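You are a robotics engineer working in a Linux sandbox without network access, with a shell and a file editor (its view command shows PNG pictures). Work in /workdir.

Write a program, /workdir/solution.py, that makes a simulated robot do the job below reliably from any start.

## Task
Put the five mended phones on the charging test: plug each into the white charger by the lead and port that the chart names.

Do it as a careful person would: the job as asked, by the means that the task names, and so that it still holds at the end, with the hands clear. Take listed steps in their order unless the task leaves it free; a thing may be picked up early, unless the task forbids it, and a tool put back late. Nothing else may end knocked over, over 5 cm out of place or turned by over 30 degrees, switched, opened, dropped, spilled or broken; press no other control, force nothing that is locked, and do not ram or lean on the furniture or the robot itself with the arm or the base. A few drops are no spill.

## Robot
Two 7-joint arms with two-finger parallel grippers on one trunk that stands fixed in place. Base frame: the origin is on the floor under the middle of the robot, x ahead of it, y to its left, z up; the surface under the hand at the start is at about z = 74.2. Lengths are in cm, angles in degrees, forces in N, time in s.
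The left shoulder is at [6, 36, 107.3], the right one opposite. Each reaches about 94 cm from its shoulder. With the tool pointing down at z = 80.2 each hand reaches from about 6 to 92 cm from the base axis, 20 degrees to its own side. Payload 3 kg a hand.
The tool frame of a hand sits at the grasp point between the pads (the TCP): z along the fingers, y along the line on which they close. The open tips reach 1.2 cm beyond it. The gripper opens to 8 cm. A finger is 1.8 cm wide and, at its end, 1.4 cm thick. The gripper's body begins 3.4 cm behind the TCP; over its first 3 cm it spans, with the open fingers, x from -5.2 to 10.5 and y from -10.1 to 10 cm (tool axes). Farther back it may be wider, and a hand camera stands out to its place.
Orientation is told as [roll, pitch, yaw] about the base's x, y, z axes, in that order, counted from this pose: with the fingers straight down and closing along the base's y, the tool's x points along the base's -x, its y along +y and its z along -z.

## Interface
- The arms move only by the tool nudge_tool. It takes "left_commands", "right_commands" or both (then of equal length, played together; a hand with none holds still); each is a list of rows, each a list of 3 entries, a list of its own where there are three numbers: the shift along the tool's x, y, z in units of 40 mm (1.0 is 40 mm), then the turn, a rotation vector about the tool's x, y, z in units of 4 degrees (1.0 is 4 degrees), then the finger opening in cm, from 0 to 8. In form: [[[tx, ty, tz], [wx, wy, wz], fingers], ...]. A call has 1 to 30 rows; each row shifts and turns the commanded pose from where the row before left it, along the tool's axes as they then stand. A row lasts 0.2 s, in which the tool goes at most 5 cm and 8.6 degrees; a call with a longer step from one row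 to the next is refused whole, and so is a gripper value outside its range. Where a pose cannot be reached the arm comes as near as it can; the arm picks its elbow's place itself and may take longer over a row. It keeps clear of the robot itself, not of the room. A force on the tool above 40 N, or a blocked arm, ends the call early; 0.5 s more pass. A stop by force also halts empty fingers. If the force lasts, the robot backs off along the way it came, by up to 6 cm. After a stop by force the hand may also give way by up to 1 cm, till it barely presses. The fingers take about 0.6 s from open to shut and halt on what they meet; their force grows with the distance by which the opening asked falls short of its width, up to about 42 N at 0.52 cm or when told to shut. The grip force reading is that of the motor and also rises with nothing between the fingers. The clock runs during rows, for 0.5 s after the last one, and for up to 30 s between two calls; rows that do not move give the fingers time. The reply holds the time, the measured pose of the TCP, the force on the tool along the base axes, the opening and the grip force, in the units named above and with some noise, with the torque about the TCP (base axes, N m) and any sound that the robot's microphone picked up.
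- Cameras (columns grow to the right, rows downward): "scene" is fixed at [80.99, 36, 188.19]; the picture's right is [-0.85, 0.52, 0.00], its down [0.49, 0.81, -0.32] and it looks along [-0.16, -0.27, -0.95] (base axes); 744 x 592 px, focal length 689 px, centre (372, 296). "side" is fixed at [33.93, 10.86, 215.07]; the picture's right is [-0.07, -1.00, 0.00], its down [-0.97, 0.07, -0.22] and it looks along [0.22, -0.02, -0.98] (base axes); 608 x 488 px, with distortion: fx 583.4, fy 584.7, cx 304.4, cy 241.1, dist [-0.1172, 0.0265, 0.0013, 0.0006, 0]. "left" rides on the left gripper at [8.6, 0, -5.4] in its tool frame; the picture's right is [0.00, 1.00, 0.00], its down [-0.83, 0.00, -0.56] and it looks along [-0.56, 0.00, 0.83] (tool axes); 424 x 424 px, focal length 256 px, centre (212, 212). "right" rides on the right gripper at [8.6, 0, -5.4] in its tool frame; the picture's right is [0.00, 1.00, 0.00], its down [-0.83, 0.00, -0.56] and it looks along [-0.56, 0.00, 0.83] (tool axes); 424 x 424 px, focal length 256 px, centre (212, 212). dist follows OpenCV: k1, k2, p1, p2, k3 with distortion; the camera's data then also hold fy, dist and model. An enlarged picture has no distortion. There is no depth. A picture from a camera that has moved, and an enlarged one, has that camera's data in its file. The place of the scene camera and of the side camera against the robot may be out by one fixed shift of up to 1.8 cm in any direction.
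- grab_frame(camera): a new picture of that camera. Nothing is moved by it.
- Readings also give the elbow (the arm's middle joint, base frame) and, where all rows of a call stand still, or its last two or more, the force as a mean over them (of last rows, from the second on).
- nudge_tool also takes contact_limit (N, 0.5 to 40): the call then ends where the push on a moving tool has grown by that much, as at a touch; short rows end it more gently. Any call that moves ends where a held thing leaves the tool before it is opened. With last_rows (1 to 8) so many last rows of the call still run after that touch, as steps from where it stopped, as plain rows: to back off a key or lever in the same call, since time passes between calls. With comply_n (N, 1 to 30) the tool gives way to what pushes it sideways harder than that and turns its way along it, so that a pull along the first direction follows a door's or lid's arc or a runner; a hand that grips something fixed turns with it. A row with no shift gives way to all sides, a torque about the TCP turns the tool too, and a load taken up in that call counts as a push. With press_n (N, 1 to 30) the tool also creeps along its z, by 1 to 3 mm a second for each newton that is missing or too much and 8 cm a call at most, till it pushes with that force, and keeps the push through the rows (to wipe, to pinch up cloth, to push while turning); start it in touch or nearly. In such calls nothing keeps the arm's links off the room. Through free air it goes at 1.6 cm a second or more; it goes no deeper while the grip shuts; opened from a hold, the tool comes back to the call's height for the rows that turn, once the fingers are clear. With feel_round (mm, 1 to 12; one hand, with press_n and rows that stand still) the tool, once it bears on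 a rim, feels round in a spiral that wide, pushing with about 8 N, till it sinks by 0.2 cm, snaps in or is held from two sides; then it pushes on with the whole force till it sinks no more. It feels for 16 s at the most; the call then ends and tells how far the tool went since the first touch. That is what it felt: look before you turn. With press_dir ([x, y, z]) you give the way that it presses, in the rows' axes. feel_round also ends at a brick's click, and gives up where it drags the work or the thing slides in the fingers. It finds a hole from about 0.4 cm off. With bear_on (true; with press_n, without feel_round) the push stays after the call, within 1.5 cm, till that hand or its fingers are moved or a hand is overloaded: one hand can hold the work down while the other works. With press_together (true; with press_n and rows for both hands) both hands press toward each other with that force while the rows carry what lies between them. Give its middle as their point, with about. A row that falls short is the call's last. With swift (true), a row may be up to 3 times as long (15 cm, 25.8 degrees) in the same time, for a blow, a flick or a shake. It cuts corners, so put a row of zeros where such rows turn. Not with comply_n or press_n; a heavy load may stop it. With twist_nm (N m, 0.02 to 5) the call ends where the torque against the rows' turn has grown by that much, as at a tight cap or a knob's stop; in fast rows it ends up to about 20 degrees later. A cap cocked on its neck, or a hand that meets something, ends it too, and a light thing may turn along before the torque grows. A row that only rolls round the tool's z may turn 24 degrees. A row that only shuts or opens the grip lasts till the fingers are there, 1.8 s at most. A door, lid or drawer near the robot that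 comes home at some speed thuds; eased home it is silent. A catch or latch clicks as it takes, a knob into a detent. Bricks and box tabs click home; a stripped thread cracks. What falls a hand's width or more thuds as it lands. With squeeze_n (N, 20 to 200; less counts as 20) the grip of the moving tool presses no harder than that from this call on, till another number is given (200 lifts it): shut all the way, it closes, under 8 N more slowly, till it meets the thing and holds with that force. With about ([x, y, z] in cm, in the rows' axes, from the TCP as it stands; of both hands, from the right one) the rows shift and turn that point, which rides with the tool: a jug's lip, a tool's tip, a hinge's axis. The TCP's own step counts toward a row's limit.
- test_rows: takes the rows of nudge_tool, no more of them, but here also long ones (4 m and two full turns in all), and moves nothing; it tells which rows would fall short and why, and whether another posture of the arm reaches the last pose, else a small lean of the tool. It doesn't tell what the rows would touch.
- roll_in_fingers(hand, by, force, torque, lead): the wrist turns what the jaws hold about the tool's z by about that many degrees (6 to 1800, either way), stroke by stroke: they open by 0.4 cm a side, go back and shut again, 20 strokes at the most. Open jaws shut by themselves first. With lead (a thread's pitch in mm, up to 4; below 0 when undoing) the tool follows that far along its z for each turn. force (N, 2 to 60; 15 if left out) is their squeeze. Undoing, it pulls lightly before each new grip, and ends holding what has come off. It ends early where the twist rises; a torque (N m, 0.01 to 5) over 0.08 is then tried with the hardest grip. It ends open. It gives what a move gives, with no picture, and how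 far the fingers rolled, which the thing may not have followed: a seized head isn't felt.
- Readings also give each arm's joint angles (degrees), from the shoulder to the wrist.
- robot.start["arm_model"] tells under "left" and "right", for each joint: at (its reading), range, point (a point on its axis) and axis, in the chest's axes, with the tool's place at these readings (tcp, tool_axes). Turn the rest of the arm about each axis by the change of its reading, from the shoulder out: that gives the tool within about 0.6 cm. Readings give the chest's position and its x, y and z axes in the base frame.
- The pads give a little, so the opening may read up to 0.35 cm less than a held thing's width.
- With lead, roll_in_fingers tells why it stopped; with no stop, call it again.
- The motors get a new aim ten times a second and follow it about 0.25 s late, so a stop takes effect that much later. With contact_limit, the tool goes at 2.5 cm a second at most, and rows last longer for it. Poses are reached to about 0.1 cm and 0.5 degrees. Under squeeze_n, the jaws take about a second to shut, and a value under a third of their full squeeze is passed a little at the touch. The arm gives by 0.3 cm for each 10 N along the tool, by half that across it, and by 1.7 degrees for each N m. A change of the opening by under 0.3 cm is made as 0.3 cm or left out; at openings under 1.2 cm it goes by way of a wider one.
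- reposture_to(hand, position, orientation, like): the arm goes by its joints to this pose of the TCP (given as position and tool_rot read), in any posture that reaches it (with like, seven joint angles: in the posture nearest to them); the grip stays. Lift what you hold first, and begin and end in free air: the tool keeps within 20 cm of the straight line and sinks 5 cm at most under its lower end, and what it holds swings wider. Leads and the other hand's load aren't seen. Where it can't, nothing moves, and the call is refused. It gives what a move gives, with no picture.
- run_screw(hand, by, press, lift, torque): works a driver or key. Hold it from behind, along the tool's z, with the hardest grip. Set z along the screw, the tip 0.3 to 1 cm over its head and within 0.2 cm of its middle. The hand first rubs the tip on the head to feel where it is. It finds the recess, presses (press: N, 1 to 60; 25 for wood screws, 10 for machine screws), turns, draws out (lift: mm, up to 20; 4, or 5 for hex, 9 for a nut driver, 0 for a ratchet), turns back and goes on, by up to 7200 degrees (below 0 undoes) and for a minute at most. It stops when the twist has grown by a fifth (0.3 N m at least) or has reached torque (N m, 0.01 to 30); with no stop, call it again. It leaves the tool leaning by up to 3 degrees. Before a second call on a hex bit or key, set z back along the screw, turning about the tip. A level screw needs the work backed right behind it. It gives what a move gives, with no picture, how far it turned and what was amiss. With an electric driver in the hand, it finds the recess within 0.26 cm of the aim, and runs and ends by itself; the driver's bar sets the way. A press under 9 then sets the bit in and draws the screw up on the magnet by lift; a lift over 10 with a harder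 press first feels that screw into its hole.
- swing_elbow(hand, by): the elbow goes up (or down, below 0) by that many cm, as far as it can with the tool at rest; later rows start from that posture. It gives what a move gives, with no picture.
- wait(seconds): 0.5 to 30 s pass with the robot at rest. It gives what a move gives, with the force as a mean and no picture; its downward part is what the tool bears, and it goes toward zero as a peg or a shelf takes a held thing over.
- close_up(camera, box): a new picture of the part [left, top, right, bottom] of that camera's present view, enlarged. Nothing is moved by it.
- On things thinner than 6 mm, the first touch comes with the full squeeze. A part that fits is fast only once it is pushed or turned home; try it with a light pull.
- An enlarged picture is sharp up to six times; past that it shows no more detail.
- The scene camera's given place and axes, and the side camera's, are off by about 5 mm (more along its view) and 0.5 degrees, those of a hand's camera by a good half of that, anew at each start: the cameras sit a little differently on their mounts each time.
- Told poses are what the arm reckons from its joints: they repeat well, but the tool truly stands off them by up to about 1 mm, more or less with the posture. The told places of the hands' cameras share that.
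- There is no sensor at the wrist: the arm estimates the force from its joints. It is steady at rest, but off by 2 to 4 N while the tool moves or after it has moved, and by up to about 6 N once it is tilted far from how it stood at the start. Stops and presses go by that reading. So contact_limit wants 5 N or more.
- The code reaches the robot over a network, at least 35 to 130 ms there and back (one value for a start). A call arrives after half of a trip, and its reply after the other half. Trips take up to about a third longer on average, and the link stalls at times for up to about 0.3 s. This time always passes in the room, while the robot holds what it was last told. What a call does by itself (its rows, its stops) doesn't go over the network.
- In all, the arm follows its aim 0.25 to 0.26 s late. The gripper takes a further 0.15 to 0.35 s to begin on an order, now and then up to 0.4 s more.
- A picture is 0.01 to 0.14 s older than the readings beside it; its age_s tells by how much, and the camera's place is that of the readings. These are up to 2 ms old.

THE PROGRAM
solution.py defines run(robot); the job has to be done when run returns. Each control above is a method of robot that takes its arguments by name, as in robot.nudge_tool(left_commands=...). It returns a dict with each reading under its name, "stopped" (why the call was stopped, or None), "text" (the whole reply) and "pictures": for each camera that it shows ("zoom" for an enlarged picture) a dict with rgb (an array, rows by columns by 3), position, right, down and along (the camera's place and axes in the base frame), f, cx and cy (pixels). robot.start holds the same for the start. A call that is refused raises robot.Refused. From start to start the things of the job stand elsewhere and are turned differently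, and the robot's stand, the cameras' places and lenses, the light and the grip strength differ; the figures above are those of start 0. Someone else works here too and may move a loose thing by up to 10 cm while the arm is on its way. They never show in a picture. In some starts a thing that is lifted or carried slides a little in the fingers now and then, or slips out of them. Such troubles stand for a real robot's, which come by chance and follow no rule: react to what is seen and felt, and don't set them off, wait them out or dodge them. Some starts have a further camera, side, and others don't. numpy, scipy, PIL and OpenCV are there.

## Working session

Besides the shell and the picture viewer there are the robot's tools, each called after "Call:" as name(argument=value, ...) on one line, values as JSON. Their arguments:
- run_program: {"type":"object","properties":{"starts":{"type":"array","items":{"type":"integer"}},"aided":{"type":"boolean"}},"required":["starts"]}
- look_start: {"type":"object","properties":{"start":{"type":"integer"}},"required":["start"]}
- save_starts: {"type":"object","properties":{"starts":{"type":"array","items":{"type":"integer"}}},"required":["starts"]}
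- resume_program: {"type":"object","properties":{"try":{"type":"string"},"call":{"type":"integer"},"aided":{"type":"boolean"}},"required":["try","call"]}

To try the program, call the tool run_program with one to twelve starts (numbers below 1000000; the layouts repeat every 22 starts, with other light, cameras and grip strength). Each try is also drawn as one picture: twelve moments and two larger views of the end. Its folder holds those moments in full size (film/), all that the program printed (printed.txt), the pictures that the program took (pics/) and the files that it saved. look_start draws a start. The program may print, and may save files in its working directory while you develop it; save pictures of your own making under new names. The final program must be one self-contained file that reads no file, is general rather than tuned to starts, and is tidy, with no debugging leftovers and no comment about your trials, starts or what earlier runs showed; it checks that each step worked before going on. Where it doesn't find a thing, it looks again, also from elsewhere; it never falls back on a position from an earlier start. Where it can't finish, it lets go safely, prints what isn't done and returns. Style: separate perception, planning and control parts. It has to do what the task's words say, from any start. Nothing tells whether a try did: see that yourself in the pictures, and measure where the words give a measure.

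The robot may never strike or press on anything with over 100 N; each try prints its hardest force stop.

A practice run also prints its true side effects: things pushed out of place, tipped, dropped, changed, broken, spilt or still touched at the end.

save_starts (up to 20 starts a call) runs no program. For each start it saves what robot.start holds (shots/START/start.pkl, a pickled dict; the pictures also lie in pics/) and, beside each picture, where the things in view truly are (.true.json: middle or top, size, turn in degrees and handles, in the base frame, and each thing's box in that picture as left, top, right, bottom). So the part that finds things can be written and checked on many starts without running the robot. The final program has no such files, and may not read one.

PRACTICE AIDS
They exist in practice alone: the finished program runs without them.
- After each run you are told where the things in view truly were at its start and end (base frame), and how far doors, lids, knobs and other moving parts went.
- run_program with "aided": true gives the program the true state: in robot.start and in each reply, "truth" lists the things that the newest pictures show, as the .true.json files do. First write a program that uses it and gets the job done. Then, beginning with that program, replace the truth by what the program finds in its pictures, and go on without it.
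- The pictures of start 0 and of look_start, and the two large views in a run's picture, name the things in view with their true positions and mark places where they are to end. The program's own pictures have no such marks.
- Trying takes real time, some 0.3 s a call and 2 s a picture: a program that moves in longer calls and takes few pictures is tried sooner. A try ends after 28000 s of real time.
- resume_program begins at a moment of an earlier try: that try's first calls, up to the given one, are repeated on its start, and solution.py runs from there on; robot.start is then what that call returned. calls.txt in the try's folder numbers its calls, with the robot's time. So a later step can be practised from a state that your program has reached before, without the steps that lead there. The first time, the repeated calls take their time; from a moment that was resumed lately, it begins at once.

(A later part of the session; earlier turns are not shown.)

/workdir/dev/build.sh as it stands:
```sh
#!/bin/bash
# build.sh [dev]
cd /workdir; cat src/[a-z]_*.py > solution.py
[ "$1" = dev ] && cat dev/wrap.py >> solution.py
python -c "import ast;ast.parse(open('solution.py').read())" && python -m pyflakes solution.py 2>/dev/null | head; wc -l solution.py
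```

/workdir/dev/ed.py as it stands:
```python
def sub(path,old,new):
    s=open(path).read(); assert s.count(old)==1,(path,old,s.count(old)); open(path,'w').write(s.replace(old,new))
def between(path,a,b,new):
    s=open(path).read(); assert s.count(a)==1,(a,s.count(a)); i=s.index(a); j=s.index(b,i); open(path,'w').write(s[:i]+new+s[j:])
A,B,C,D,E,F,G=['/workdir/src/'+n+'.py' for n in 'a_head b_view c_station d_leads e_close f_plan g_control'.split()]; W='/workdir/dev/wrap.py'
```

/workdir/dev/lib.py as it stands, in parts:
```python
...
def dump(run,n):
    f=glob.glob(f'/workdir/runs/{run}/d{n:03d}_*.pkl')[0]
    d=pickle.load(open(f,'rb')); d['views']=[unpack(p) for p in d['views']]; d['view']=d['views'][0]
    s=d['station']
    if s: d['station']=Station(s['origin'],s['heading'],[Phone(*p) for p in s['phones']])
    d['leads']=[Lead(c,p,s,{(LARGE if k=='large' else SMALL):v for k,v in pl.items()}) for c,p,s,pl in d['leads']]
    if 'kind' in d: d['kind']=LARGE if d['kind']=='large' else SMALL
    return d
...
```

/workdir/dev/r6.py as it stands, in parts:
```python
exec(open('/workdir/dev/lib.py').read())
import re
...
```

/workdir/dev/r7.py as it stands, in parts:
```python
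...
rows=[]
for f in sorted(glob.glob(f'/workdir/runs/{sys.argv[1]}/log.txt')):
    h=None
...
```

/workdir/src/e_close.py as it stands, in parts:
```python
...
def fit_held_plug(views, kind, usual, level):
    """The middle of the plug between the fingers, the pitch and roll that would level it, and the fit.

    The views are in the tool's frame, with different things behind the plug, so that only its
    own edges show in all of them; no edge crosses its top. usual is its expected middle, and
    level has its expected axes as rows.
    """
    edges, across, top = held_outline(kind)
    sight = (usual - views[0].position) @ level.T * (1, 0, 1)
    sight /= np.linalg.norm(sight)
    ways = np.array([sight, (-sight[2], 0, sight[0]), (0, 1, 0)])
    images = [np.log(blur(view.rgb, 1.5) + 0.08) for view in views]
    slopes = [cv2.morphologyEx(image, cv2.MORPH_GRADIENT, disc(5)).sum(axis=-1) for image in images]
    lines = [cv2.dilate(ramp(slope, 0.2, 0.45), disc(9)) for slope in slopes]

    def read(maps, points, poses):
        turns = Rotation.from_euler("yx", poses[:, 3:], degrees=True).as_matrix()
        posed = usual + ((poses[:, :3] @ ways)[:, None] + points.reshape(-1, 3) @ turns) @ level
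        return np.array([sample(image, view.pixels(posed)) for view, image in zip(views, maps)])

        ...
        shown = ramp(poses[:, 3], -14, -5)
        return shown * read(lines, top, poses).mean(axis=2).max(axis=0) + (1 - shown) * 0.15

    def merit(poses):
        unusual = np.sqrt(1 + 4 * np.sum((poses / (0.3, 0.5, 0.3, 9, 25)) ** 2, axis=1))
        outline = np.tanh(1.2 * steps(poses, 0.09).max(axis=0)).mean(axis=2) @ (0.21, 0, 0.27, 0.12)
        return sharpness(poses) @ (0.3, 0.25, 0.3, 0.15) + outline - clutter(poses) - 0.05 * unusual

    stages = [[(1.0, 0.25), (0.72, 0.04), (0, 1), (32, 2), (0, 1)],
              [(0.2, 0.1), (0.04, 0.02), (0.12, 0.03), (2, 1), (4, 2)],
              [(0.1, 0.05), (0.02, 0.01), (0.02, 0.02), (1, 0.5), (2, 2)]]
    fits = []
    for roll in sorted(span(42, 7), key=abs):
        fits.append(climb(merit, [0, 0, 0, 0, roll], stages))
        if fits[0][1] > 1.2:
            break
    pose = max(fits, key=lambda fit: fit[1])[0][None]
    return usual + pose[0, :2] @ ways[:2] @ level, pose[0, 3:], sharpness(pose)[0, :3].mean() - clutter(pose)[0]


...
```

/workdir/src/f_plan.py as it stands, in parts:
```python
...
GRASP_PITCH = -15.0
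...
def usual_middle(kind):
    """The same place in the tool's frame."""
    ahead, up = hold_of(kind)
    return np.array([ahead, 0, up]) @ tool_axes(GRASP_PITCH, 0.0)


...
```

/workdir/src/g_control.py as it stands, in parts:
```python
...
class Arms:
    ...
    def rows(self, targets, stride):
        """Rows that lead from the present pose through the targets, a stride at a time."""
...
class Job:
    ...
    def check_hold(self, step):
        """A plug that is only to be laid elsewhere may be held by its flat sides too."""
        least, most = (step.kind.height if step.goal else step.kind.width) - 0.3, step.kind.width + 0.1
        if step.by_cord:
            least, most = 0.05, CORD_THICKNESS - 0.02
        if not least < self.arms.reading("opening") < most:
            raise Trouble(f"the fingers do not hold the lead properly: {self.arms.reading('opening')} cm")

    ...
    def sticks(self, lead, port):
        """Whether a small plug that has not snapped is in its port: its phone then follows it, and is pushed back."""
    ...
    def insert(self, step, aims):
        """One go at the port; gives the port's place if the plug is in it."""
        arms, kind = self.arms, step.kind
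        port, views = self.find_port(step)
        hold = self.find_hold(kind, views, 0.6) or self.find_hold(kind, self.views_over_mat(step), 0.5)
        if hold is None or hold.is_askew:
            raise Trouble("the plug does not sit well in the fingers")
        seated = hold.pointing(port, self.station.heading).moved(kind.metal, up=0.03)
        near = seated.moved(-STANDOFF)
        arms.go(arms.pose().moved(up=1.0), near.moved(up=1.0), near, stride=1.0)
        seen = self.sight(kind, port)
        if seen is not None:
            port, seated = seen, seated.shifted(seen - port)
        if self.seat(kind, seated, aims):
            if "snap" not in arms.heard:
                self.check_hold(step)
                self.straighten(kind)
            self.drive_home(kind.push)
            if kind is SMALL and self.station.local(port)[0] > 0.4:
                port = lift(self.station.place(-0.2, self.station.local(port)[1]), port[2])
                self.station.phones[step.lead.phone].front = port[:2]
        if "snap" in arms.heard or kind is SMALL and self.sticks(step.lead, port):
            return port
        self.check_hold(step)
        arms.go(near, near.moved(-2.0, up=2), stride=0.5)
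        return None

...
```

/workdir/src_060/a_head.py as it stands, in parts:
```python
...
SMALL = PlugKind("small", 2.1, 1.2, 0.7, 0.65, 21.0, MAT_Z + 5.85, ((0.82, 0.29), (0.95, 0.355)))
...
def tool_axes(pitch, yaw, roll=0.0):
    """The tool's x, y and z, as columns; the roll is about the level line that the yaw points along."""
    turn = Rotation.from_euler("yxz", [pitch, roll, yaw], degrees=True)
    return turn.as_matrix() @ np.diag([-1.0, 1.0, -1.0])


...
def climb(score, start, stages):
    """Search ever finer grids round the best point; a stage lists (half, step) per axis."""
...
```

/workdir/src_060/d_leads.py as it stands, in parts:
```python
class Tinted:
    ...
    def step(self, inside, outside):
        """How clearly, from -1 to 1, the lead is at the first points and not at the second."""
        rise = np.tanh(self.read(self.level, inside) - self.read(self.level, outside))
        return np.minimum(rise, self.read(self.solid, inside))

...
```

```bash
cd /workdir && cat > /tmp/e6.py <<'EOF'
exec(open('/workdir/dev/ed.py').read())
between(E,'''    stages = [[(1.0, 0.25), (0.72, 0.04), (0, 1), (32, 2), (0, 1)],''','''    pose = max(fits, key=lambda fit: fit[1])[0][None]''','''    def fit(roll):
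        return climb(merit, [0, 0, 0, 0, roll],
                     [[(1.0, 0.25), (0.72, 0.04), (0, 1), (32, 2), (0, 1)],
                      [(0.2, 0.1), (0.04, 0.02), (0.12, 0.03), (2, 1), (4 * bool(roll), 2)],
                      [(0.1, 0.05), (0.02, 0.01), (0.02, 0.02), (1, 0.5), (2 * bool(roll), 2)]])

    fits = [fit(0)]
    if fits[0][1] < 1.2:
        fits += [fit(side * roll) for side in (-1, 1) for roll in range(14, 43, 7)]
''')
sub(E,'''    pose = max(fits, key=lambda fit: fit[1])[0][None]''','''    pose = max(fits, key=lambda found: found[1])[0][None]''')
sub(E,'''    level has its expected axes as rows.
''','''    level has its expected axes as rows. The pads square a plug up unless it is jammed between
    them, so its roll is either none or large.
''')
EOF
python /tmp/e6.py; cat > dev/t8.py <<'EOF'
exec(open('/workdir/dev/lib.py').read())
import re
part=int(sys.argv[2]); i=0
for f in sorted(glob.glob(f'/workdir/runs/{sys.argv[1]}/log.txt')):
    run=f.split('/')[-2]
    for l in open(f):
        m=re.search(r'held d(\d+) \[(.*?)\] up (\S+) roll (\S+) score (\S+)(?: true \[(.*?)\] up (\S+))?',l)
        if not m or float(m[4])==0: continue
        i+=1
        if i%2!=part: continue
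        d=dump(run,int(m[1])); k=d['kind']; level=tool_axes(GRASP_PITCH,0.); t=time.time()
        mid,(up,roll),sc=fit_held_plug(d['views'],k,usual_middle(k),level)
        print(run,m[1],k.name,'old',m[2].replace(',',''),m[3],m[4],m[5],'new',*((mid-usual_middle(k))@level.T)[::2].round(2),up,roll,round(sc,2),'true',(m[6] or 'nan nan').replace(',',''),m[7] or 'nan',round(time.time()-t,1),flush=True)
EOF
(OMP_NUM_THREADS=1 python dev/t8.py '0[56][1890]_*' 0 > /tmp/h0.txt & OMP_NUM_THREADS=1 python dev/t8.py '0[56][1890]_*' 1 > /tmp/h1.txt; wait); cat /tmp/h0.txt /tmp/h1.txt | sort > /tmp/h.txt; wc -l /tmp/h.txt; awk '$13!=0 || $14<0.75 || $8>7|| $8<-7' /tmp/h.txt; python - <<'EOF'
import numpy as np
r=[l.split() for l in open('/tmp/h.txt')]
for k in ('large','small'):
    a=np.array([[float(x) for x in q[4:9]+q[10:15]+q[16:20]] for q in r if q[2]==k])
    a=a[(np.abs(a[:,3])<8)&~np.isnan(a[:,10])]
    for n,o in (('old',0),('new',5)):
        e=a[:,o:o+3]-a[:,10:13]; print(k,n,len(a),e.mean(0).round(3),e.std(0).round(3),a[:,o+4].mean().round(3),a[:,o+4].min())
    print('time',a[:,13].mean(),a[:,13].max())
EOF
```

```text
233 /tmp/h.txt
051_start87 020 large old -0.04 -0.1 -1.0 2.0 0.98 new 0.01 -0.12 -1.0 0.0 0.89 true 0.03 0.01 1 0.9
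058_start133 004 large old 0.0 -0.12 -1.0 6.0 0.99 new 0.01 -0.11 -0.5 8.0 0.99 true 0.16 -0.11 1 7.5
058_start133 006 large old -0.02 -0.05 2.5 4.0 0.99 new 0.12 -0.09 4.5 0.0 0.96 true 0.04 -0.02 5 0.3
058_start133 015 large old 0.14 -0.06 -0.5 -3.0 0.8 new 0.18 -0.08 -1.0 0.0 0.78 true 0.21 -0.04 1 8.4
058_start133 020 large old -0.08 -0.06 0.0 -2.0 0.94 new -0.07 -0.05 -0.5 0.0 0.93 true -0.23 -0.14 1 0.5
058_start133 027 large old 0.01 0.04 -2.0 -2.0 0.94 new 0.02 0.05 -1.5 0.0 0.91 true -0.09 0.01 -1 0.5
058_start133 037 small old 0.03 -0.06 0.0 2.0 0.96 new -0.02 -0.04 0.0 0.0 0.95 true -0.02 -0.06 0 0.5
058_start133 048 small old 0.05 -0.01 1.5 -2.0 0.91 new 0.01 0.02 1.0 0.0 0.9 true -0.14 0.03 1 0.6
058_start133 053 small old 0.04 -0.04 0.5 2.0 0.98 new 0.04 -0.04 0.0 0.0 0.99 true -0.05 -0.14 0 0.6
058_start135 013 large old 0.0 0.0 -1.0 -2.0 0.92 new 0.05 -0.01 -1.0 0.0 0.92 true 0.09 0.01 0 0.5
058_start135 030 large old 0.05 0.0 -1.0 -2.0 0.96 new 0.05 -0.01 -2.0 0.0 0.97 true 0.15 -0.01 0 0.5
058_start135 040 small old -0.07 -0.05 -0.5 -4.0 0.94 new -0.03 -0.07 0.0 0.0 0.94 true -0.01 0.04 0 0.8
058_start135 065 small old -0.01 -0.04 0.5 -4.0 0.99 new -0.01 -0.02 0.0 0.0 0.98 true 0.07 -0.07 0 0.5
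058_start135 067 small old -0.06 -0.03 -0.5 -4.0 0.97 new 0.04 -0.05 -0.5 0.0 0.99 true 0.08 -0.02 -1 0.4
058_start135 069 small old -0.02 -0.05 0.0 -4.0 0.99 new 0.04 -0.05 0.0 0.0 0.99 true 0.09 0.04 0 0.5
058_start135 074 small old 0.05 0.0 0.0 -2.0 0.97 new 0.05 -0.01 -1.0 0.0 0.96 true 0.14 0.02 0 0.9
058_start138 023 large old -0.12 -0.02 0.0 6.0 0.86 new -0.02 -0.05 0.5 8.0 0.86 true -0.01 -0.11 1 7.6
058_start138 030 large old 0.02 0.06 -0.5 -2.0 0.87 new 0.07 0.04 -1.0 0.0 0.85 true 0.02 0.03 1 0.7
058_start138 045 small old -0.01 -0.04 1.0 -6.0 0.93 new -0.06 -0.01 0.0 0.0 0.96 true -0.01 0.01 0 0.5
058_start138 047 small old -0.01 -0.04 1.5 -2.0 0.92 new -0.06 -0.02 1.5 0.0 0.91 true -0.06 0.01 0 0.3
058_start138 056 small old 0.01 0.02 0.0 2.0 0.97 new -0.04 0.05 -1.0 0.0 0.98 true 0.11 -0.03 0 0.5
058_start138 062 small old -0.04 0.03 0.0 -2.0 0.95 new 0.0 0.01 0.0 0.0 0.92 true -0.02 -0.05 0 0.5
058_start140 006 large old -0.06 -0.16 8.0 6.0 0.97 new -0.02 -0.18 8.0 8.0 0.99 true 0.08 -0.2 11 9.6
058_start140 021 large old 0.04 -0.04 1.0 2.0 0.82 new -0.01 -0.02 0.5 0.0 0.8 true -0.08 -0.05 1 0.5
058_start140 043 small old 0.01 0.02 0.0 2.0 0.98 new 0.05 -0.0 0.5 0.0 0.97 true -0.06 0.04 0 0.5
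058_start140 048 small old 0.0 0.01 -1.0 -2.0 0.96 new 0.05 -0.02 1.0 0.0 0.93 true 0.12 -0.08 0 0.5
058_start142 040 small old -0.02 -0.06 -1.0 -2.0 0.97 new -0.02 -0.05 -0.5 0.0 0.96 true 0.03 -0.07 0 0.5
058_start142 045 small old -0.01 -0.03 -0.5 2.0 0.9 new 0.04 -0.04 -0.5 0.0 0.89 true -0.02 -0.03 0 0.6
058_start142 053 small old -0.04 -0.1 -2.5 -2.0 0.95 new 0.01 -0.12 -2.5 0.0 0.93 true 0.03 -0.24 -3 0.6
058_start144 016 large old 0.04 -0.04 -2.0 -2.0 0.97 new 0.09 -0.05 -2.0 0.0 0.96 true 0.16 -0.07 0 0.5
058_start144 046 small old 0.03 -0.07 -0.5 -1.0 0.37 new -0.08 -0.06 2.0 0.0 0.36 true 0.12 -0.18 2 12.9
058_start145 004 large old 0.02 0.05 -1.0 2.0 0.98 new 0.07 0.03 -1.0 0.0 0.97 true 0.03 -0.03 0 0.5
058_start145 009 large old 0.03 -0.19 -3.0 -2.0 0.99 new -0.01 -0.17 -2.0 0.0 0.98 true 0.18 -0.16 0 0.7
058_start145 021 large old -0.06 -0.03 -2.0 2.0 0.9 new -0.06 -0.02 -1.5 0.0 0.9 true 0.09 -0.11 0 0.6
058_start145 028 large old -0.0 -0.01 -2.0 2.0 0.94 new 0.09 -0.04 -1.5 0.0 0.93 true 0.1 -0.01 0 0.5
058_start145 044 small old -0.01 -0.03 -0.5 2.0 0.96 new 0.04 -0.04 0.5 0.0 0.96 true 0.06 -0.03 0 0.6
058_start145 050 small old -0.06 -0.03 -0.5 2.0 0.86 new -0.06 -0.03 -0.5 0.0 0.85 true -0.04 -0.07 0 0.5
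058_start145 061 small old -0.01 -0.04 -1.0 2.0 0.98 new -0.01 -0.03 -0.5 0.0 0.98 true 0.1 -0.01 0 1.0
058_start147 046 small old -0.07 -0.05 0.0 2.0 0.94 new 0.02 -0.08 0.5 0.0 0.93 true -0.07 -0.05 0 0.5
058_start147 060 small old -0.01 -0.02 -0.5 -2.0 0.93 new -0.01 -0.02 -1.0 0.0 0.95 true -0.07 -0.05 -1 0.7
058_start148 038 small old 0.01 0.02 -1.0 -4.0 0.94 new 0.01 0.02 -0.5 0.0 0.91 true 0.21 -0.01 1 0.9
058_start148 043 small old 0.08 -0.07 0.0 -4.0 0.95 new 0.07 -0.09 0.0 0.0 0.91 true 0.04 0.02 0 0.7
058_start148 048 small old -0.02 -0.19 -0.5 -2.0 0.97 new -0.07 -0.18 -1.0 0.0 0.96 true 0.21 -0.19 0 0.4
058_start148 058 small old 0.1 -0.03 -0.5 -2.0 0.96 new 0.1 -0.03 -0.5 0.0 0.97 true 0.24 -0.08 0 1.1
058_start149 020 large old 0.03 -0.07 -2.5 4.0 0.8 new -0.02 -0.06 -2.5 8.0 0.72 true 0.03 0.09 0 7.8
058_start149 027 large old -0.01 -0.15 -1.5 6.0 0.93 new -0.01 -0.15 -1.0 8.0 0.93 true 0.11 -0.02 1 10.2
058_start149 029 large old -0.03 -0.07 2.5 4.0 0.99 new 0.02 -0.09 4.5 0.0 0.97 true 0.09 0.1 6 0.3
058_start149 066 small old 0.03 -0.05 0.5 -2.0 0.92 new -0.05 0.0 -1.0 0.0 0.95 true 0.1 0.03 0 0.5
058_start149 071 small old -0.02 -0.05 0.0 -2.0 0.97 new 0.03 -0.06 0.5 0.0 0.97 true 0.18 0.01 0 0.5
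058_start151 011 large old 0.01 0.02 -1.5 2.0 0.97 new 0.05 -0.0 -1.5 0.0 0.98 true 0.08 0.04 0 0.7
058_start151 039 small old -0.02 -0.06 0.5 2.0 0.95 new -0.03 -0.06 0.0 0.0 0.93 true 0.01 -0.11 0 1.1
058_start151 045 small old 0.06 0.02 -0.5 2.0 0.92 new 0.11 -0.0 0.0 0.0 0.94 true 0.1 0.01 0 0.4
058_start151 062 small old 0.04 -0.03 0.0 2.0 0.99 new 0.05 -0.02 0.0 0.0 0.99 true 0.11 0.01 0 0.9
058_start153 004 large old -0.01 -0.03 -1.5 -6.0 0.96 new -0.02 -0.05 -1.5 -8.0 0.96 true 0.06 0.03 0 7.8
058_start153 006 large old -0.0 -0.01 1.5 -4.0 0.99 new 0.05 -0.02 3.5 0.0 0.96 true -0.01 0.08 5 0.6
058_start153 015 large old -0.07 -0.03 -1.5 -2.0 0.89 new -0.02 -0.05 -1.0 0.0 0.88 true -0.02 -0.04 0 0.6
058_start153 043 small old 0.06 0.01 -1.0 2.0 0.95 new 0.05 -0.0 -1.5 0.0 0.95 true 0.19 -0.03 0 0.4
058_start153 053 small old 0.01 0.03 0.0 2.0 0.96 new 0.01 0.02 -0.5 0.0 0.94 true 0.03 0.03 0 1.0
058_start153 063 small old -0.0 -0.01 -1.5 -2.0 0.96 new -0.0 -0.01 -0.5 0.0 0.93 true 0.05 0.03 0 0.6
059_start154 009 large old 0.02 -0.08 -2.5 6.0 0.75 new 0.03 -0.07 -2.5 10.0 0.97 true 0.13 -0.12 -1 8.8
059_start154 012 large old -0.09 0.04 17.0 2.0 0.99 new -0.09 0.04 17.0 0.0 0.98 true -0.26 0.27 19 0.7
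059_start154 017 large old -0.02 -0.04 -1.5 -2.0 0.94 new -0.01 -0.03 -2.0 0.0 0.94 true -0.02 -0.08 0 0.5
059_start154 046 small old 0.04 -0.04 1.0 2.0 0.93 new -0.02 -0.04 0.0 0.0 0.91 true -0.03 -0.11 0 0.5
059_start154 051 small old 0.05 -0.01 0.5 2.0 0.97 new 0.1 -0.03 0.5 0.0 0.99 true -0.02 -0.05 0 0.5
059_start154 057 small old 0.04 -0.03 -0.5 2.0 0.97 new 0.09 -0.04 0.5 0.0 0.96 true 0.08 -0.05 0 0.5
059_start154 063 small old 0.11 0.01 2.0 -2.0 0.96 new 0.02 0.05 -1.0 0.0 0.95 true 0.06 -0.04 0 0.6
059_start156 030 large old 0.2 -0.04 -1.0 1.0 0.73 new 0.36 -0.05 1.0 0.0 0.75 true 0.22 0.04 0 7.6
059_start156 048 small old -0.0 -0.01 -1.0 -2.0 0.95 new 0.04 -0.03 -0.5 0.0 0.92 true 0.08 -0.11 0 0.6
059_start156 054 small old -0.05 0.0 0.0 -2.0 0.98 new 0.03 -0.05 -0.5 0.0 0.99 true -0.06 0.01 0 0.4
059_start157 024 large old -0.04 -0.09 -3.0 -2.0 0.97 new 0.15 -0.17 0.0 0.0 0.98 true 0.04 -0.09 -2 0.7
059_start157 026 large old -0.03 -0.08 -2.5 -2.0 0.91 new -0.03 -0.07 -2.0 0.0 0.9 true 0.04 -0.07 1 0.3
059_start157 035 large old -0.06 -0.01 -3.0 -2.0 0.89 new -0.01 -0.03 -2.5 0.0 0.89 true -0.03 -0.02 -1 0.4
059_start157 046 small old -0.11 -0.01 -0.5 2.0 0.89 new 0.08 -0.06 0.5 0.0 0.75 true 0.09 -0.1 0 0.4
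059_start157 052 small old -0.05 -0.14 1.5 4.0 0.98 new -0.01 -0.16 2.5 0.0 0.95 true 0.07 -0.14 2 0.4
059_start158 014 large old 0.1 -0.15 -2.0 2.0 0.74 new -0.04 -0.09 -1.0 0.0 0.63 true 0.15 -0.1 0 6.6
059_start158 019 large old 0.02 -0.08 -2.5 -4.0 0.92 new 0.02 -0.07 -1.0 0.0 0.79 true -0.02 -0.01 0 0.4
059_start158 024 large old 0.03 -0.06 -1.5 2.0 0.87 new 0.03 -0.05 -1.5 0.0 0.87 true -0.01 0.01 0 0.5
059_start158 035 small old 0.01 -0.23 1.0 2.0 0.95 new -0.03 -0.21 0.5 0.0 0.87 true -0.01 -0.25 0 0.5
059_start158 040 small old 0.02 0.05 -2.5 2.0 0.97 new 0.07 0.03 -2.0 0.0 0.97 true 0.09 -0.05 -3 0.4
059_start158 046 small old -0.0 -0.01 0.0 -2.0 0.95 new 0.0 0.0 0.0 0.0 0.94 true 0.11 -0.07 1 0.4
059_start158 052 small old -0.06 -0.02 -1.0 -2.0 0.91 new -0.06 -0.01 -1.0 0.0 0.89 true -0.01 -0.05 -1 0.4
059_start159 009 large old 0.04 -0.04 -1.5 -2.0 0.75 new -0.01 -0.03 -2.0 0.0 0.76 true 0.04 0.03 0 6.8
059_start159 014 large old -0.02 -0.18 5.5 2.0 0.93 new -0.07 -0.17 5.0 0.0 0.93 true -0.09 -0.08 7 0.6
059_start159 043 small old 0.06 0.02 0.0 2.0 0.92 new 0.02 0.04 0.0 0.0 0.91 true 0.19 0.05 0 0.7
059_start159 061 small old 0.05 -0.02 -0.5 2.0 0.97 new 0.05 -0.01 0.0 0.0 0.96 true 0.11 0.04 0 0.5
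059_start161 009 large old 0.03 -0.07 2.0 -2.0 0.94 new 0.12 -0.11 1.5 0.0 0.94 true 0.23 0.01 4 0.5
059_start161 028 large old 0.0 0.01 3.0 2.0 0.99 new 0.0 0.0 3.0 0.0 0.99 true 0.16 0.17 6 0.3
059_start161 040 small old 0.03 -0.06 0.5 2.0 0.95 new 0.03 -0.07 1.0 0.0 0.91 true 0.15 -0.01 0 0.5
059_start161 045 small old 0.0 0.01 -0.5 -2.0 0.94 new 0.0 0.01 -0.5 0.0 0.93 true 0.09 0.05 0 0.5
059_start161 063 small old 0.07 -0.1 0.0 -2.0 0.95 new 0.07 -0.11 0.0 0.0 0.96 true 0.26 0.03 1 0.5
059_start163 004 large old -0.01 -0.15 -1.5 2.0 0.98 new 0.03 -0.19 -2.0 0.0 0.98 true 0.14 -0.17 0 0.5
059_start163 039 small old 0.05 -0.0 -1.0 2.0 0.99 new 0.01 0.02 -0.5 0.0 0.98 true 0.15 0.01 -1 0.5
059_start163 045 small old 0.01 0.02 0.0 -2.0 0.94 new 0.06 0.01 0.5 0.0 0.97 true 0.08 -0.03 0 0.5
059_start163 060 small old 0.04 -0.18 -0.5 4.0 0.99 new -0.05 -0.12 -0.5 0.0 0.99 true 0.19 -0.2 0 0.6
059_start165 011 large old 0.03 -0.06 -0.5 3.0 0.75 new -0.06 -0.02 -0.5 0.0 0.6 true 0.1 0.08 1 8.4
059_start165 028 large old -0.01 -0.02 -2.0 -2.0 0.94 new 0.04 -0.03 -1.0 0.0 0.93 true 0.15 -0.05 0 0.5
059_start165 038 small old 0.02 0.05 -0.5 -4.0 0.97 new 0.02 0.06 -0.5 0.0 0.96 true 0.15 0.12 0 0.5
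059_start168 042 small old 0.0 0.01 -0.5 -2.0 0.93 new -0.04 0.04 -1.0 0.0 0.93 true 0.29 -0.04 1 0.5
059_start168 044 small old -0.11 -0.01 8.5 -2.0 0.99 new -0.2 0.03 8.0 0.0 0.99 true -0.06 0.13 8 0.4
059_start168 060 small old -0.01 -0.03 0.0 4.0 0.93 new 0.03 -0.06 1.0 0.0 0.92 true 0.19 0.04 0 0.6
059_start168 062 small old -0.28 -0.02 10.0 4.0 0.99 new -0.42 0.04 10.0 0.0 0.96 true -0.27 0.17 8 0.6
059_start171 006 large old -0.03 -0.22 -1.0 -2.0 0.98 new 0.01 -0.24 -1.0 0.0 0.96 true 0.12 -0.25 1 0.6
059_start171 008 large old -0.33 -0.29 8.0 -2.0 0.9 new -0.37 -0.27 8.0 0.0 0.9 true -0.86 -0.03 6 0.5
059_start171 010 large old -0.38 -0.28 7.5 -2.0 1.0 new -0.33 -0.3 8.0 0.0 1.0 true -0.75 -0.03 7 0.5
059_start171 012 large old -0.37 -0.27 5.5 -2.0 0.9 new -0.33 -0.3 5.5 0.0 0.88 true -0.85 0.04 -4 0.4
059_start171 014 large old -0.33 -0.31 5.0 -2.0 1.0 new -0.33 -0.31 5.0 0.0 0.99 true -0.87 0.01 4 0.7
059_start171 016 large old -0.33 -0.31 2.5 -2.0 0.9 new -0.33 -0.31 2.5 0.0 0.9 true -0.84 0.01 -4 0.3
059_start171 027 large old -0.06 -0.15 -3.5 2.0 0.95 new -0.05 -0.14 -3.5 0.0 0.95 true 0.12 -0.15 -2 0.7
059_start171 036 large old 0.02 -0.09 -1.0 -2.0 0.9 new 0.02 -0.09 -1.0 0.0 0.88 true 0.05 -0.04 0 0.5
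059_start171 043 large old 0.09 -0.05 -1.5 -4.0 0.93 new -0.01 -0.03 -2.5 0.0 0.92 true 0.14 -0.06 -1 0.8
059_start171 081 small old 0.02 -0.09 0.0 -2.0 0.93 new -0.08 -0.07 -2.0 0.0 0.95 true 0.09 -0.08 0 0.5
059_start171 086 small old 0.04 -0.19 0.0 2.0 0.98 new -0.06 -0.16 0.0 0.0 0.96 true 0.24 -0.21 0 0.5
059_start171 088 small old -0.43 -0.28 12.0 2.0 0.99 new -0.51 -0.22 14.0 0.0 0.98 true -0.79 0.02 9 0.4
059_start172 009 large old 0.04 -0.03 -2.0 -2.0 0.97 new 0.05 -0.01 -1.5 0.0 0.96 true 0.04 -0.05 0 0.5
059_start172 011 large old -0.11 -0.14 5.0 -2.0 0.99 new -0.06 -0.16 6.5 0.0 0.99 true -0.3 -0.0 8 0.7
059_start172 043 small old -0.02 -0.05 1.0 2.0 0.93 new -0.02 -0.05 0.5 0.0 0.93 true 0.07 0.02 1 0.5
059_start172 049 small old 0.0 0.0 2.5 2.0 0.94 new 0.04 -0.03 2.5 0.0 0.94 true 0.06 -0.07 3 0.7
059_start172 054 small old 0.06 0.01 2.5 2.0 0.89 new 0.11 0.0 3.0 0.0 0.85 true -0.04 0.03 3 0.4
059_start172 059 small old 0.05 -0.02 1.0 -2.0 0.93 new 0.0 0.01 0.0 0.0 0.93 true 0.06 0.0 0 0.9
059_start174 014 large old 0.0 0.0 -1.0 1.0 0.76 new 0.0 0.0 -1.0 0.0 0.75 true 0.04 0.0 0 8.4
059_start174 045 small old 0.03 -0.06 0.0 2.0 0.95 new 0.03 -0.06 0.0 0.0 0.97 true 0.12 -0.09 0 0.9
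059_start174 050 small old 0.01 0.02 0.0 -2.0 0.94 new 0.05 -0.01 0.0 0.0 0.92 true 0.04 -0.02 0 0.8
060_start177 004 large old -0.01 -0.16 -0.5 2.0 0.98 new -0.0 -0.15 -0.5 0.0 0.91 true 0.06 -0.24 1 0.6
060_start177 014 large old 0.02 -0.09 -1.5 2.0 0.73 new -0.13 -0.05 -1.5 0.0 0.69 true 0.04 -0.04 0 7.5
060_start177 019 large old 0.03 -0.07 2.5 -2.0 0.94 new 0.02 -0.07 2.5 0.0 0.91 true 0.03 -0.07 5 0.5
060_start177 060 small old 0.05 0.0 0.0 -2.0 0.99 new 0.05 0.0 -0.5 0.0 0.99 true 0.07 0.06 0 0.5
060_start177 094 large old -0.02 -0.05 0.5 4.0 0.94 new 0.03 -0.06 1.5 0.0 0.87 true -0.12 0.0 2 0.5
060_start177 108 small old 0.19 0.31 -18.0 -2.0 0.81 new 0.19 0.31 -18.0 0.0 0.81 true 0.0 0.23 -18 6.7
060_start179 033 large old 0.07 -0.23 -2.5 1.0 0.88 new 0.02 -0.21 -2.5 0.0 0.85 true 0.07 -0.23 0 6.7
060_start182 006 large old 0.15 -0.03 -1.5 -2.0 0.9 new 0.05 -0.0 -1.5 0.0 0.9 true 0.13 0.02 0 0.5
060_start182 040 small old 0.03 -0.07 0.5 -2.0 0.98 new 0.03 -0.07 0.0 0.0 0.95 true -0.1 -0.01 1 0.4
060_start182 045 small old 0.01 -0.11 0.0 -4.0 0.97 new 0.01 -0.1 -0.5 0.0 0.95 true 0.11 -0.13 1 0.5
060_start182 053 small old -0.02 -0.04 0.0 2.0 0.91 new -0.01 -0.03 0.0 0.0 0.91 true 0.12 0.01 1 0.5
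060_start182 057 small old -0.08 -0.05 10.0 2.0 0.99 new -0.08 -0.05 10.0 0.0 0.98 true 0.03 0.14 11 0.5
060_start182 063 small old -0.08 -0.06 0.5 -4.0 0.95 new -0.08 -0.06 -0.5 0.0 0.89 true -0.0 -0.02 0 0.4
060_start186 016 large old -0.01 -0.04 -0.5 5.0 0.58 new -0.25 0.05 -2.0 0.0 0.63 true 0.07 0.03 0 7.0
060_start186 041 small old -0.04 0.04 2.0 -4.0 0.97 new 0.05 0.0 2.0 0.0 0.96 true 0.14 0.05 4 0.5
060_start186 054 small old 0.03 0.1 -2.0 2.0 0.97 new 0.07 0.07 -2.0 0.0 0.98 true 0.07 0.11 0 0.7
060_start186 059 small old -0.04 0.02 1.0 4.0 0.95 new 0.15 -0.03 2.5 0.0 0.83 true -0.0 0.03 0 0.4
060_start186 083 small old 0.07 -0.1 -2.5 -4.0 0.95 new 0.03 -0.06 -3.0 0.0 0.96 true 0.07 -0.07 -2 0.5
060_start187 011 large old 0.08 -0.07 0.5 11.0 0.81 new -0.01 -0.04 0.0 10.0 0.82 true 0.03 0.0 2 6.9
060_start187 041 small old -0.02 -0.06 -0.5 -2.0 0.97 new 0.02 -0.07 -0.5 0.0 0.96 true 0.2 -0.05 0 0.5
060_start187 047 small old 0.12 -0.09 2.0 2.0 0.95 new 0.03 -0.06 1.0 0.0 0.94 true 0.16 0.06 0 0.7
060_start188 016 large old 0.05 -0.01 -2.0 -2.0 0.97 new 0.05 -0.01 -2.0 0.0 0.97 true 0.13 0.0 0 0.7
060_start188 040 small old -0.02 -0.05 0.5 -2.0 0.95 new -0.02 -0.06 0.0 0.0 0.91 true -0.06 -0.01 0 0.5
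060_start188 045 small old -0.03 -0.07 -1.5 6.0 0.73 new 0.03 -0.07 -3.0 16.0 0.98 true 0.03 -0.05 -3 8.0
060_start188 056 small old 0.02 0.05 -0.5 -2.0 0.98 new 0.07 0.04 -0.5 0.0 0.98 true 0.12 0.07 0 0.5
060_start188 061 small old -0.01 -0.04 1.0 -2.0 0.82 new 0.03 -0.06 0.5 0.0 0.82 true -0.1 -0.02 1 0.5
060_start188 063 small old -0.38 -0.01 16.0 -5.0 0.78 new -0.7 0.12 14.0 0.0 0.78 true -0.67 0.17 12 5.0
060_start188 065 small old 0.07 0.06 0.0 2.0 0.99 new 0.08 0.07 0.0 0.0 0.99 true 0.02 0.05 1 0.3
060_start188 067 small old -0.06 -0.01 -1.0 -4.0 0.99 new -0.01 -0.03 -0.5 0.0 0.92 true 0.05 -0.07 0 0.4
060_start189 004 large old 0.0 0.0 -1.0 -2.0 0.97 new -0.04 0.03 -0.5 0.0 0.94 true -0.18 -0.04 0 0.5
060_start189 038 small old -0.04 0.03 -0.5 2.0 0.97 new -0.04 0.03 0.0 0.0 0.96 true -0.08 -0.03 0 0.5
060_start189 048 small old 0.01 0.04 0.0 2.0 0.97 new 0.06 0.03 0.5 0.0 0.96 true 0.03 0.03 0 0.5
060_start192 030 large old 0.05 -0.02 0.0 -6.0 0.92 new -0.0 -0.01 -1.0 -8.0 0.9 true -0.03 -0.01 1 7.3
060_start192 043 small old 0.07 -0.09 1.0 2.0 0.97 new -0.02 -0.06 1.0 0.0 0.96 true 0.17 -0.08 1 0.5
060_start192 049 small old -0.04 -0.09 -0.5 -2.0 0.95 new 0.01 -0.1 0.5 0.0 0.93 true -0.06 -0.08 0 0.5
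060_start192 054 small old -0.06 -0.15 -0.5 -4.0 0.94 new -0.06 -0.14 0.5 0.0 0.93 true 0.06 -0.13 0 0.5
060_start193 011 large old -0.03 -0.06 0.0 -2.0 0.9 new -0.03 -0.07 0.0 0.0 0.9 true -0.04 -0.09 2 0.6
060_start193 018 large old -0.02 0.07 2.5 2.0 0.87 new -0.03 0.07 2.5 0.0 0.86 true -0.13 0.01 4 0.6
060_start193 050 small old 0.0 0.01 3.5 -2.0 0.97 new 0.01 0.02 3.5 0.0 0.97 true 0.07 -0.05 4 0.6
060_start193 055 small old 0.0 0.0 0.0 2.0 0.97 new 0.0 0.0 -0.5 0.0 0.96 true -0.13 -0.03 0 0.5
060_start193 067 small old 0.06 0.01 -0.5 2.0 0.98 new 0.01 0.03 -0.5 0.0 0.98 true -0.05 -0.01 0 0.5
060_start194 038 small old -0.02 -0.06 0.0 2.0 0.9 new -0.02 -0.06 0.0 0.0 0.9 true 0.02 -0.04 0 0.8
060_start194 043 small old 0.01 0.03 0.0 -2.0 0.87 new -0.04 0.04 -0.5 0.0 0.9 true -0.05 0.01 0 0.5
060_start194 058 small old -0.02 0.07 0.0 2.0 0.94 new -0.03 0.07 -0.5 0.0 0.94 true 0.08 0.04 0 0.8
060_start197 004 large old -0.04 0.03 -1.5 -6.0 0.95 new 0.0 0.0 -1.5 -8.0 0.97 true 0.11 0.05 0 9.8
060_start197 006 large old 0.02 0.04 3.5 -4.0 0.94 new 0.02 0.04 5.0 0.0 0.96 true 0.0 0.06 6 0.3
060_start197 042 small old -0.08 -0.06 0.0 4.0 0.85 new -0.03 -0.06 -0.5 0.0 0.83 true -0.14 -0.1 0 0.6
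060_start197 048 small old 0.03 0.08 -0.5 15.0 0.95 new 0.08 0.07 -0.5 15.0 0.95 true -0.0 0.03 0 8.8
060_start197 062 small old -0.02 -0.05 -1.5 -2.0 0.94 new -0.01 -0.03 -0.5 0.0 0.93 true 0.1 -0.08 0 0.5
060_start215 051 small old -0.02 -0.06 0.0 2.0 0.98 new -0.02 -0.06 0.0 0.0 0.97 true 0.11 -0.08 0 0.5
060_start215 057 small old -0.02 -0.06 0.0 -2.0 0.97 new -0.02 -0.05 0.0 0.0 0.98 true 0.13 -0.11 0 0.4
061_start220 006 large old -0.02 -0.05 1.0 4.0 0.95 new -0.02 -0.05 1.0 0.0 0.75 true -0.06 -0.08 3 0.5
061_start220 023 large old 0.05 -0.02 -1.5 -4.0 0.91 new -0.0 -0.01 -2.0 0.0 0.91 true 0.1 0.03 0 0.4
061_start220 025 large old -0.09 -0.1 8.5 -4.0 1.0 new -0.18 -0.06 8.5 0.0 0.96 true -0.4 0.17 9 0.3
061_start220 041 small old -0.06 -0.03 0.0 -2.0 0.94 new -0.02 -0.05 -0.5 0.0 0.94 true -0.21 -0.03 0 0.4
061_start220 048 small old 0.06 0.03 -0.5 2.0 0.84 new 0.07 0.04 0.0 0.0 0.81 true -0.02 0.0 0 0.5
061_start220 061 small old -0.03 -0.08 0.5 -2.0 0.97 new -0.03 -0.08 0.5 0.0 0.94 true -0.01 -0.2 1 0.4
061_start221 009 large old -0.02 -0.06 -1.0 -2.0 0.96 new 0.02 -0.09 -2.0 0.0 0.94 true -0.01 -0.06 0 0.5
061_start221 030 large old -0.05 -0.0 -1.0 -2.0 0.89 new -0.01 -0.02 -0.5 0.0 0.86 true 0.0 -0.04 1 1.0
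061_start221 051 small old -0.0 -0.01 0.0 2.0 0.96 new -0.0 -0.01 0.0 0.0 0.96 true -0.06 -0.02 0 0.5
061_start221 095 small old 0.07 0.03 0.5 -2.0 0.95 new 0.07 0.03 0.5 0.0 0.96 true 0.07 -0.01 1 0.8
061_start223 018 large old -0.05 -0.27 -2.0 1.0 0.65 new -0.0 -0.28 -1.0 0.0 0.61 true 0.03 -0.24 0 8.8
061_start223 046 small old -0.0 -0.15 -2.0 2.0 0.95 new 0.05 -0.16 -1.5 0.0 0.94 true 0.1 -0.19 -2 1.0
061_start224 009 large old 0.02 0.04 -1.5 2.0 0.95 new 0.07 0.03 -1.5 0.0 0.94 true 0.06 -0.05 0 0.9
061_start224 019 large old -0.02 -0.04 -2.0 -6.0 0.89 new 0.03 -0.06 -2.0 -8.0 0.97 true -0.07 -0.08 -1 7.9
061_start224 024 large old -0.0 -0.01 -2.0 -2.0 0.91 new -0.0 -0.01 -1.5 0.0 0.9 true -0.06 0.04 0 1.0
061_start224 034 small old -0.08 -0.19 -0.5 2.0 0.93 new -0.03 -0.2 0.0 0.0 0.94 true -0.04 -0.27 0 0.5
061_start224 056 small old -0.06 -0.02 -1.0 -4.0 0.97 new -0.01 -0.02 -0.5 0.0 0.94 true 0.0 -0.05 -1 0.6
061_start226 023 large old -0.04 -0.11 -0.5 4.0 0.87 new -0.0 -0.15 0.5 0.0 0.71 true 0.11 -0.15 2 8.0
061_start226 041 small old -0.02 -0.05 0.0 4.0 0.93 new -0.01 -0.04 0.0 0.0 0.89 true -0.01 -0.04 0 0.6
061_start226 049 small old 0.01 0.03 0.0 -2.0 0.93 new 0.01 0.04 0.0 0.0 0.91 true 0.06 -0.0 1 0.6
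061_start229 004 large old -0.08 -0.18 -1.0 2.0 0.98 new -0.08 -0.19 -1.5 0.0 0.98 true 0.03 -0.23 0 0.5
061_start229 009 large old -0.0 -0.01 -1.5 2.0 0.83 new -0.0 -0.01 -2.0 0.0 0.79 true 0.04 -0.03 0 0.5
061_start229 014 large old 0.07 0.04 -2.0 2.0 0.97 new 0.07 0.03 -3.0 0.0 0.98 true 0.21 -0.02 0 0.5
061_start229 050 small old 0.05 -0.15 1.0 -2.0 0.95 new 0.01 -0.11 0.0 0.0 0.95 true 0.05 -0.19 0 0.5
061_start229 055 small old -0.03 0.07 -1.0 2.0 0.93 new 0.02 0.05 -1.0 0.0 0.92 true 0.15 -0.04 0 0.5
061_start229 060 small old -0.05 -0.11 -0.5 -2.0 0.98 new 0.05 -0.15 -1.0 0.0 0.97 true 0.2 -0.2 0 0.6
061_start233 015 large old -0.02 -0.19 -2.0 -1.0 0.83 new -0.01 -0.18 -2.0 0.0 0.82 true 0.09 -0.28 0 8.8
061_start233 045 small old -0.03 -0.08 0.5 2.0 0.97 new -0.03 -0.08 0.0 0.0 0.96 true -0.08 -0.11 0 0.6
061_start233 055 small old 0.07 0.04 -0.5 -2.0 0.9 new 0.07 0.05 0.0 0.0 0.9 true 0.04 -0.0 0 1.0
061_start235 011 large old 0.1 -0.29 -0.5 -1.0 0.78 new 0.06 -0.28 -1.0 0.0 0.76 true 0.05 -0.23 0 10.2
061_start235 028 large old -0.03 -0.06 1.0 -2.0 0.84 new -0.07 -0.04 0.5 0.0 0.84 true 0.08 -0.02 3 1.1
061_start235 056 small old -0.01 -0.03 1.5 2.0 0.92 new -0.01 -0.03 1.0 0.0 0.92 true 0.01 0.03 2 0.5
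061_start235 063 small old -0.02 -0.06 0.0 -2.0 0.95 new -0.02 -0.06 1.0 0.0 0.94 true -0.13 -0.05 0 0.6
061_start235 070 small old -0.01 -0.03 0.0 -2.0 0.95 new -0.01 -0.03 -0.5 0.0 0.94 true -0.05 -0.07 0 0.6
061_start235 080 small old 0.05 -0.0 2.0 -2.0 0.96 new 0.1 -0.01 2.0 0.0 0.95 true 0.09 0.04 3 0.6
061_start237 028 large old -0.08 -0.07 5.0 1.0 0.77 new -0.08 -0.07 5.0 0.0 0.75 true -0.04 0.01 7 8.4
061_start237 037 large old -0.01 -0.02 2.0 2.0 0.91 new -0.05 0.01 2.0 0.0 0.83 true 0.01 0.03 4 0.6
061_start237 048 small old -0.07 -0.05 3.5 4.0 0.99 new 0.07 -0.09 5.5 0.0 0.9 true 0.18 -0.04 5 0.4
061_start237 056 small old -0.04 0.05 -2.5 2.0 0.97 new 0.01 0.02 -2.0 0.0 0.96 true -0.06 0.04 -2 0.4
061_start241 004 large old 0.01 0.03 -1.5 -4.0 0.98 new 0.01 0.03 -1.0 0.0 0.86 true 0.09 0.05 1 0.4
061_start241 017 large old 0.0 0.0 -1.5 -2.0 0.91 new 0.0 0.0 -2.0 0.0 0.9 true 0.08 -0.02 0 0.5
061_start241 052 small old 0.06 0.02 -0.5 -2.0 0.99 new 0.06 0.02 0.0 0.0 0.98 true 0.12 0.02 1 0.5
061_start241 057 small old 0.05 -0.0 -0.5 2.0 0.96 new 0.05 -0.01 -0.5 0.0 0.96 true 0.11 -0.01 0 0.5
061_start243 004 large old -0.02 -0.04 0.0 4.0 0.98 new 0.07 -0.08 0.5 0.0 0.9 true 0.08 -0.06 1 0.7
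061_start243 009 large old -0.07 -0.03 -1.5 -2.0 0.91 new -0.02 -0.06 -1.0 0.0 0.89 true 0.04 -0.08 0 0.5
061_start243 045 small old -0.01 -0.02 0.0 -2.0 0.97 new -0.05 0.01 0.0 0.0 0.96 true -0.04 -0.03 0 0.6
061_start243 052 small old 0.02 0.05 -0.5 -2.0 0.97 new 0.02 0.05 -0.5 0.0 0.97 true 0.02 0.05 0 0.4
061_start243 058 small old -0.04 0.04 -0.5 2.0 0.93 new 0.01 0.03 1.5 0.0 0.88 true -0.04 -0.06 0 0.6
061_start243 060 small old -0.03 0.05 0.0 2.0 0.89 new 0.01 0.02 1.0 0.0 0.87 true -0.02 -0.07 0 0.3
061_start243 070 small old 0.17 0.41 -16.5 19.0 0.82 new 0.17 0.41 -16.5 19.0 0.82 true -0.02 0.31 -16 8.6
061_start245 018 large old 0.11 -0.27 -1.5 -1.0 0.76 new 0.06 -0.25 -1.5 0.0 0.72 true 0.1 -0.27 0 8.9
061_start245 034 large old -0.06 -0.03 -1.5 -2.0 0.93 new -0.06 -0.03 -2.5 0.0 0.93 true -0.01 -0.02 0 0.9
061_start245 050 small old -0.06 -0.02 -1.0 -4.0 0.91 new -0.16 0.0 -0.5 0.0 0.93 true -0.0 0.0 0 0.7
061_start245 058 small old 0.07 0.03 -1.0 2.0 0.98 new 0.02 0.05 -0.5 0.0 0.98 true 0.11 0.02 0 0.4
061_start245 068 small old 0.02 0.06 -0.5 -4.0 0.98 new 0.07 0.05 -1.0 0.0 0.99 true 0.11 -0.02 0 0.5
061_start245 072 small old 0.02 0.06 0.0 -4.0 0.97 new 0.03 0.06 0.0 0.0 0.96 true 0.08 0.02 0 0.6
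061_start245 087 small old 0.07 0.03 -0.5 -4.0 0.98 new 0.07 0.04 -1.5 0.0 0.98 true 0.21 -0.03 0 0.5
061_start245 091 small old 0.03 0.07 2.0 -4.0 0.97 new 0.03 0.07 1.0 0.0 0.96 true 0.13 0.06 2 0.5
large old 93 [-0.006 -0.034 -1.398] [0.15  0.091 1.655] 0.904 0.58
large new 93 [ 1.000e-03 -3.600e-02 -1.231e+00] [0.153 0.092 1.662] 0.886 0.6
time 2.781720430107526 10.2
small old 137 [-0.043  0.003 -0.164] [0.101 0.065 0.869] 0.943 0.37
small new 137 [-0.039  0.004 -0.15 ] [0.101 0.06  0.88 ] 0.934 0.36
time 0.778102189781022 12.9
```

```bash
cd /workdir && cat > /tmp/e7.py <<'EOF'
exec(open('/workdir/dev/ed.py').read())
sub(G,'''        if "snap" in arms.heard or kind is SMALL and self.sticks(step.lead, port):
            return port
        self.check_hold(step)
''','''            if "snap" in arms.heard or kind is SMALL and self.sticks(step.lead, port):
                return port
        self.check_hold(step)
''')
EOF
python /tmp/e7.py && dev/build.sh dev && rm -rf src_062 && cp -r src src_062
```

```text
2396 solution.py
```

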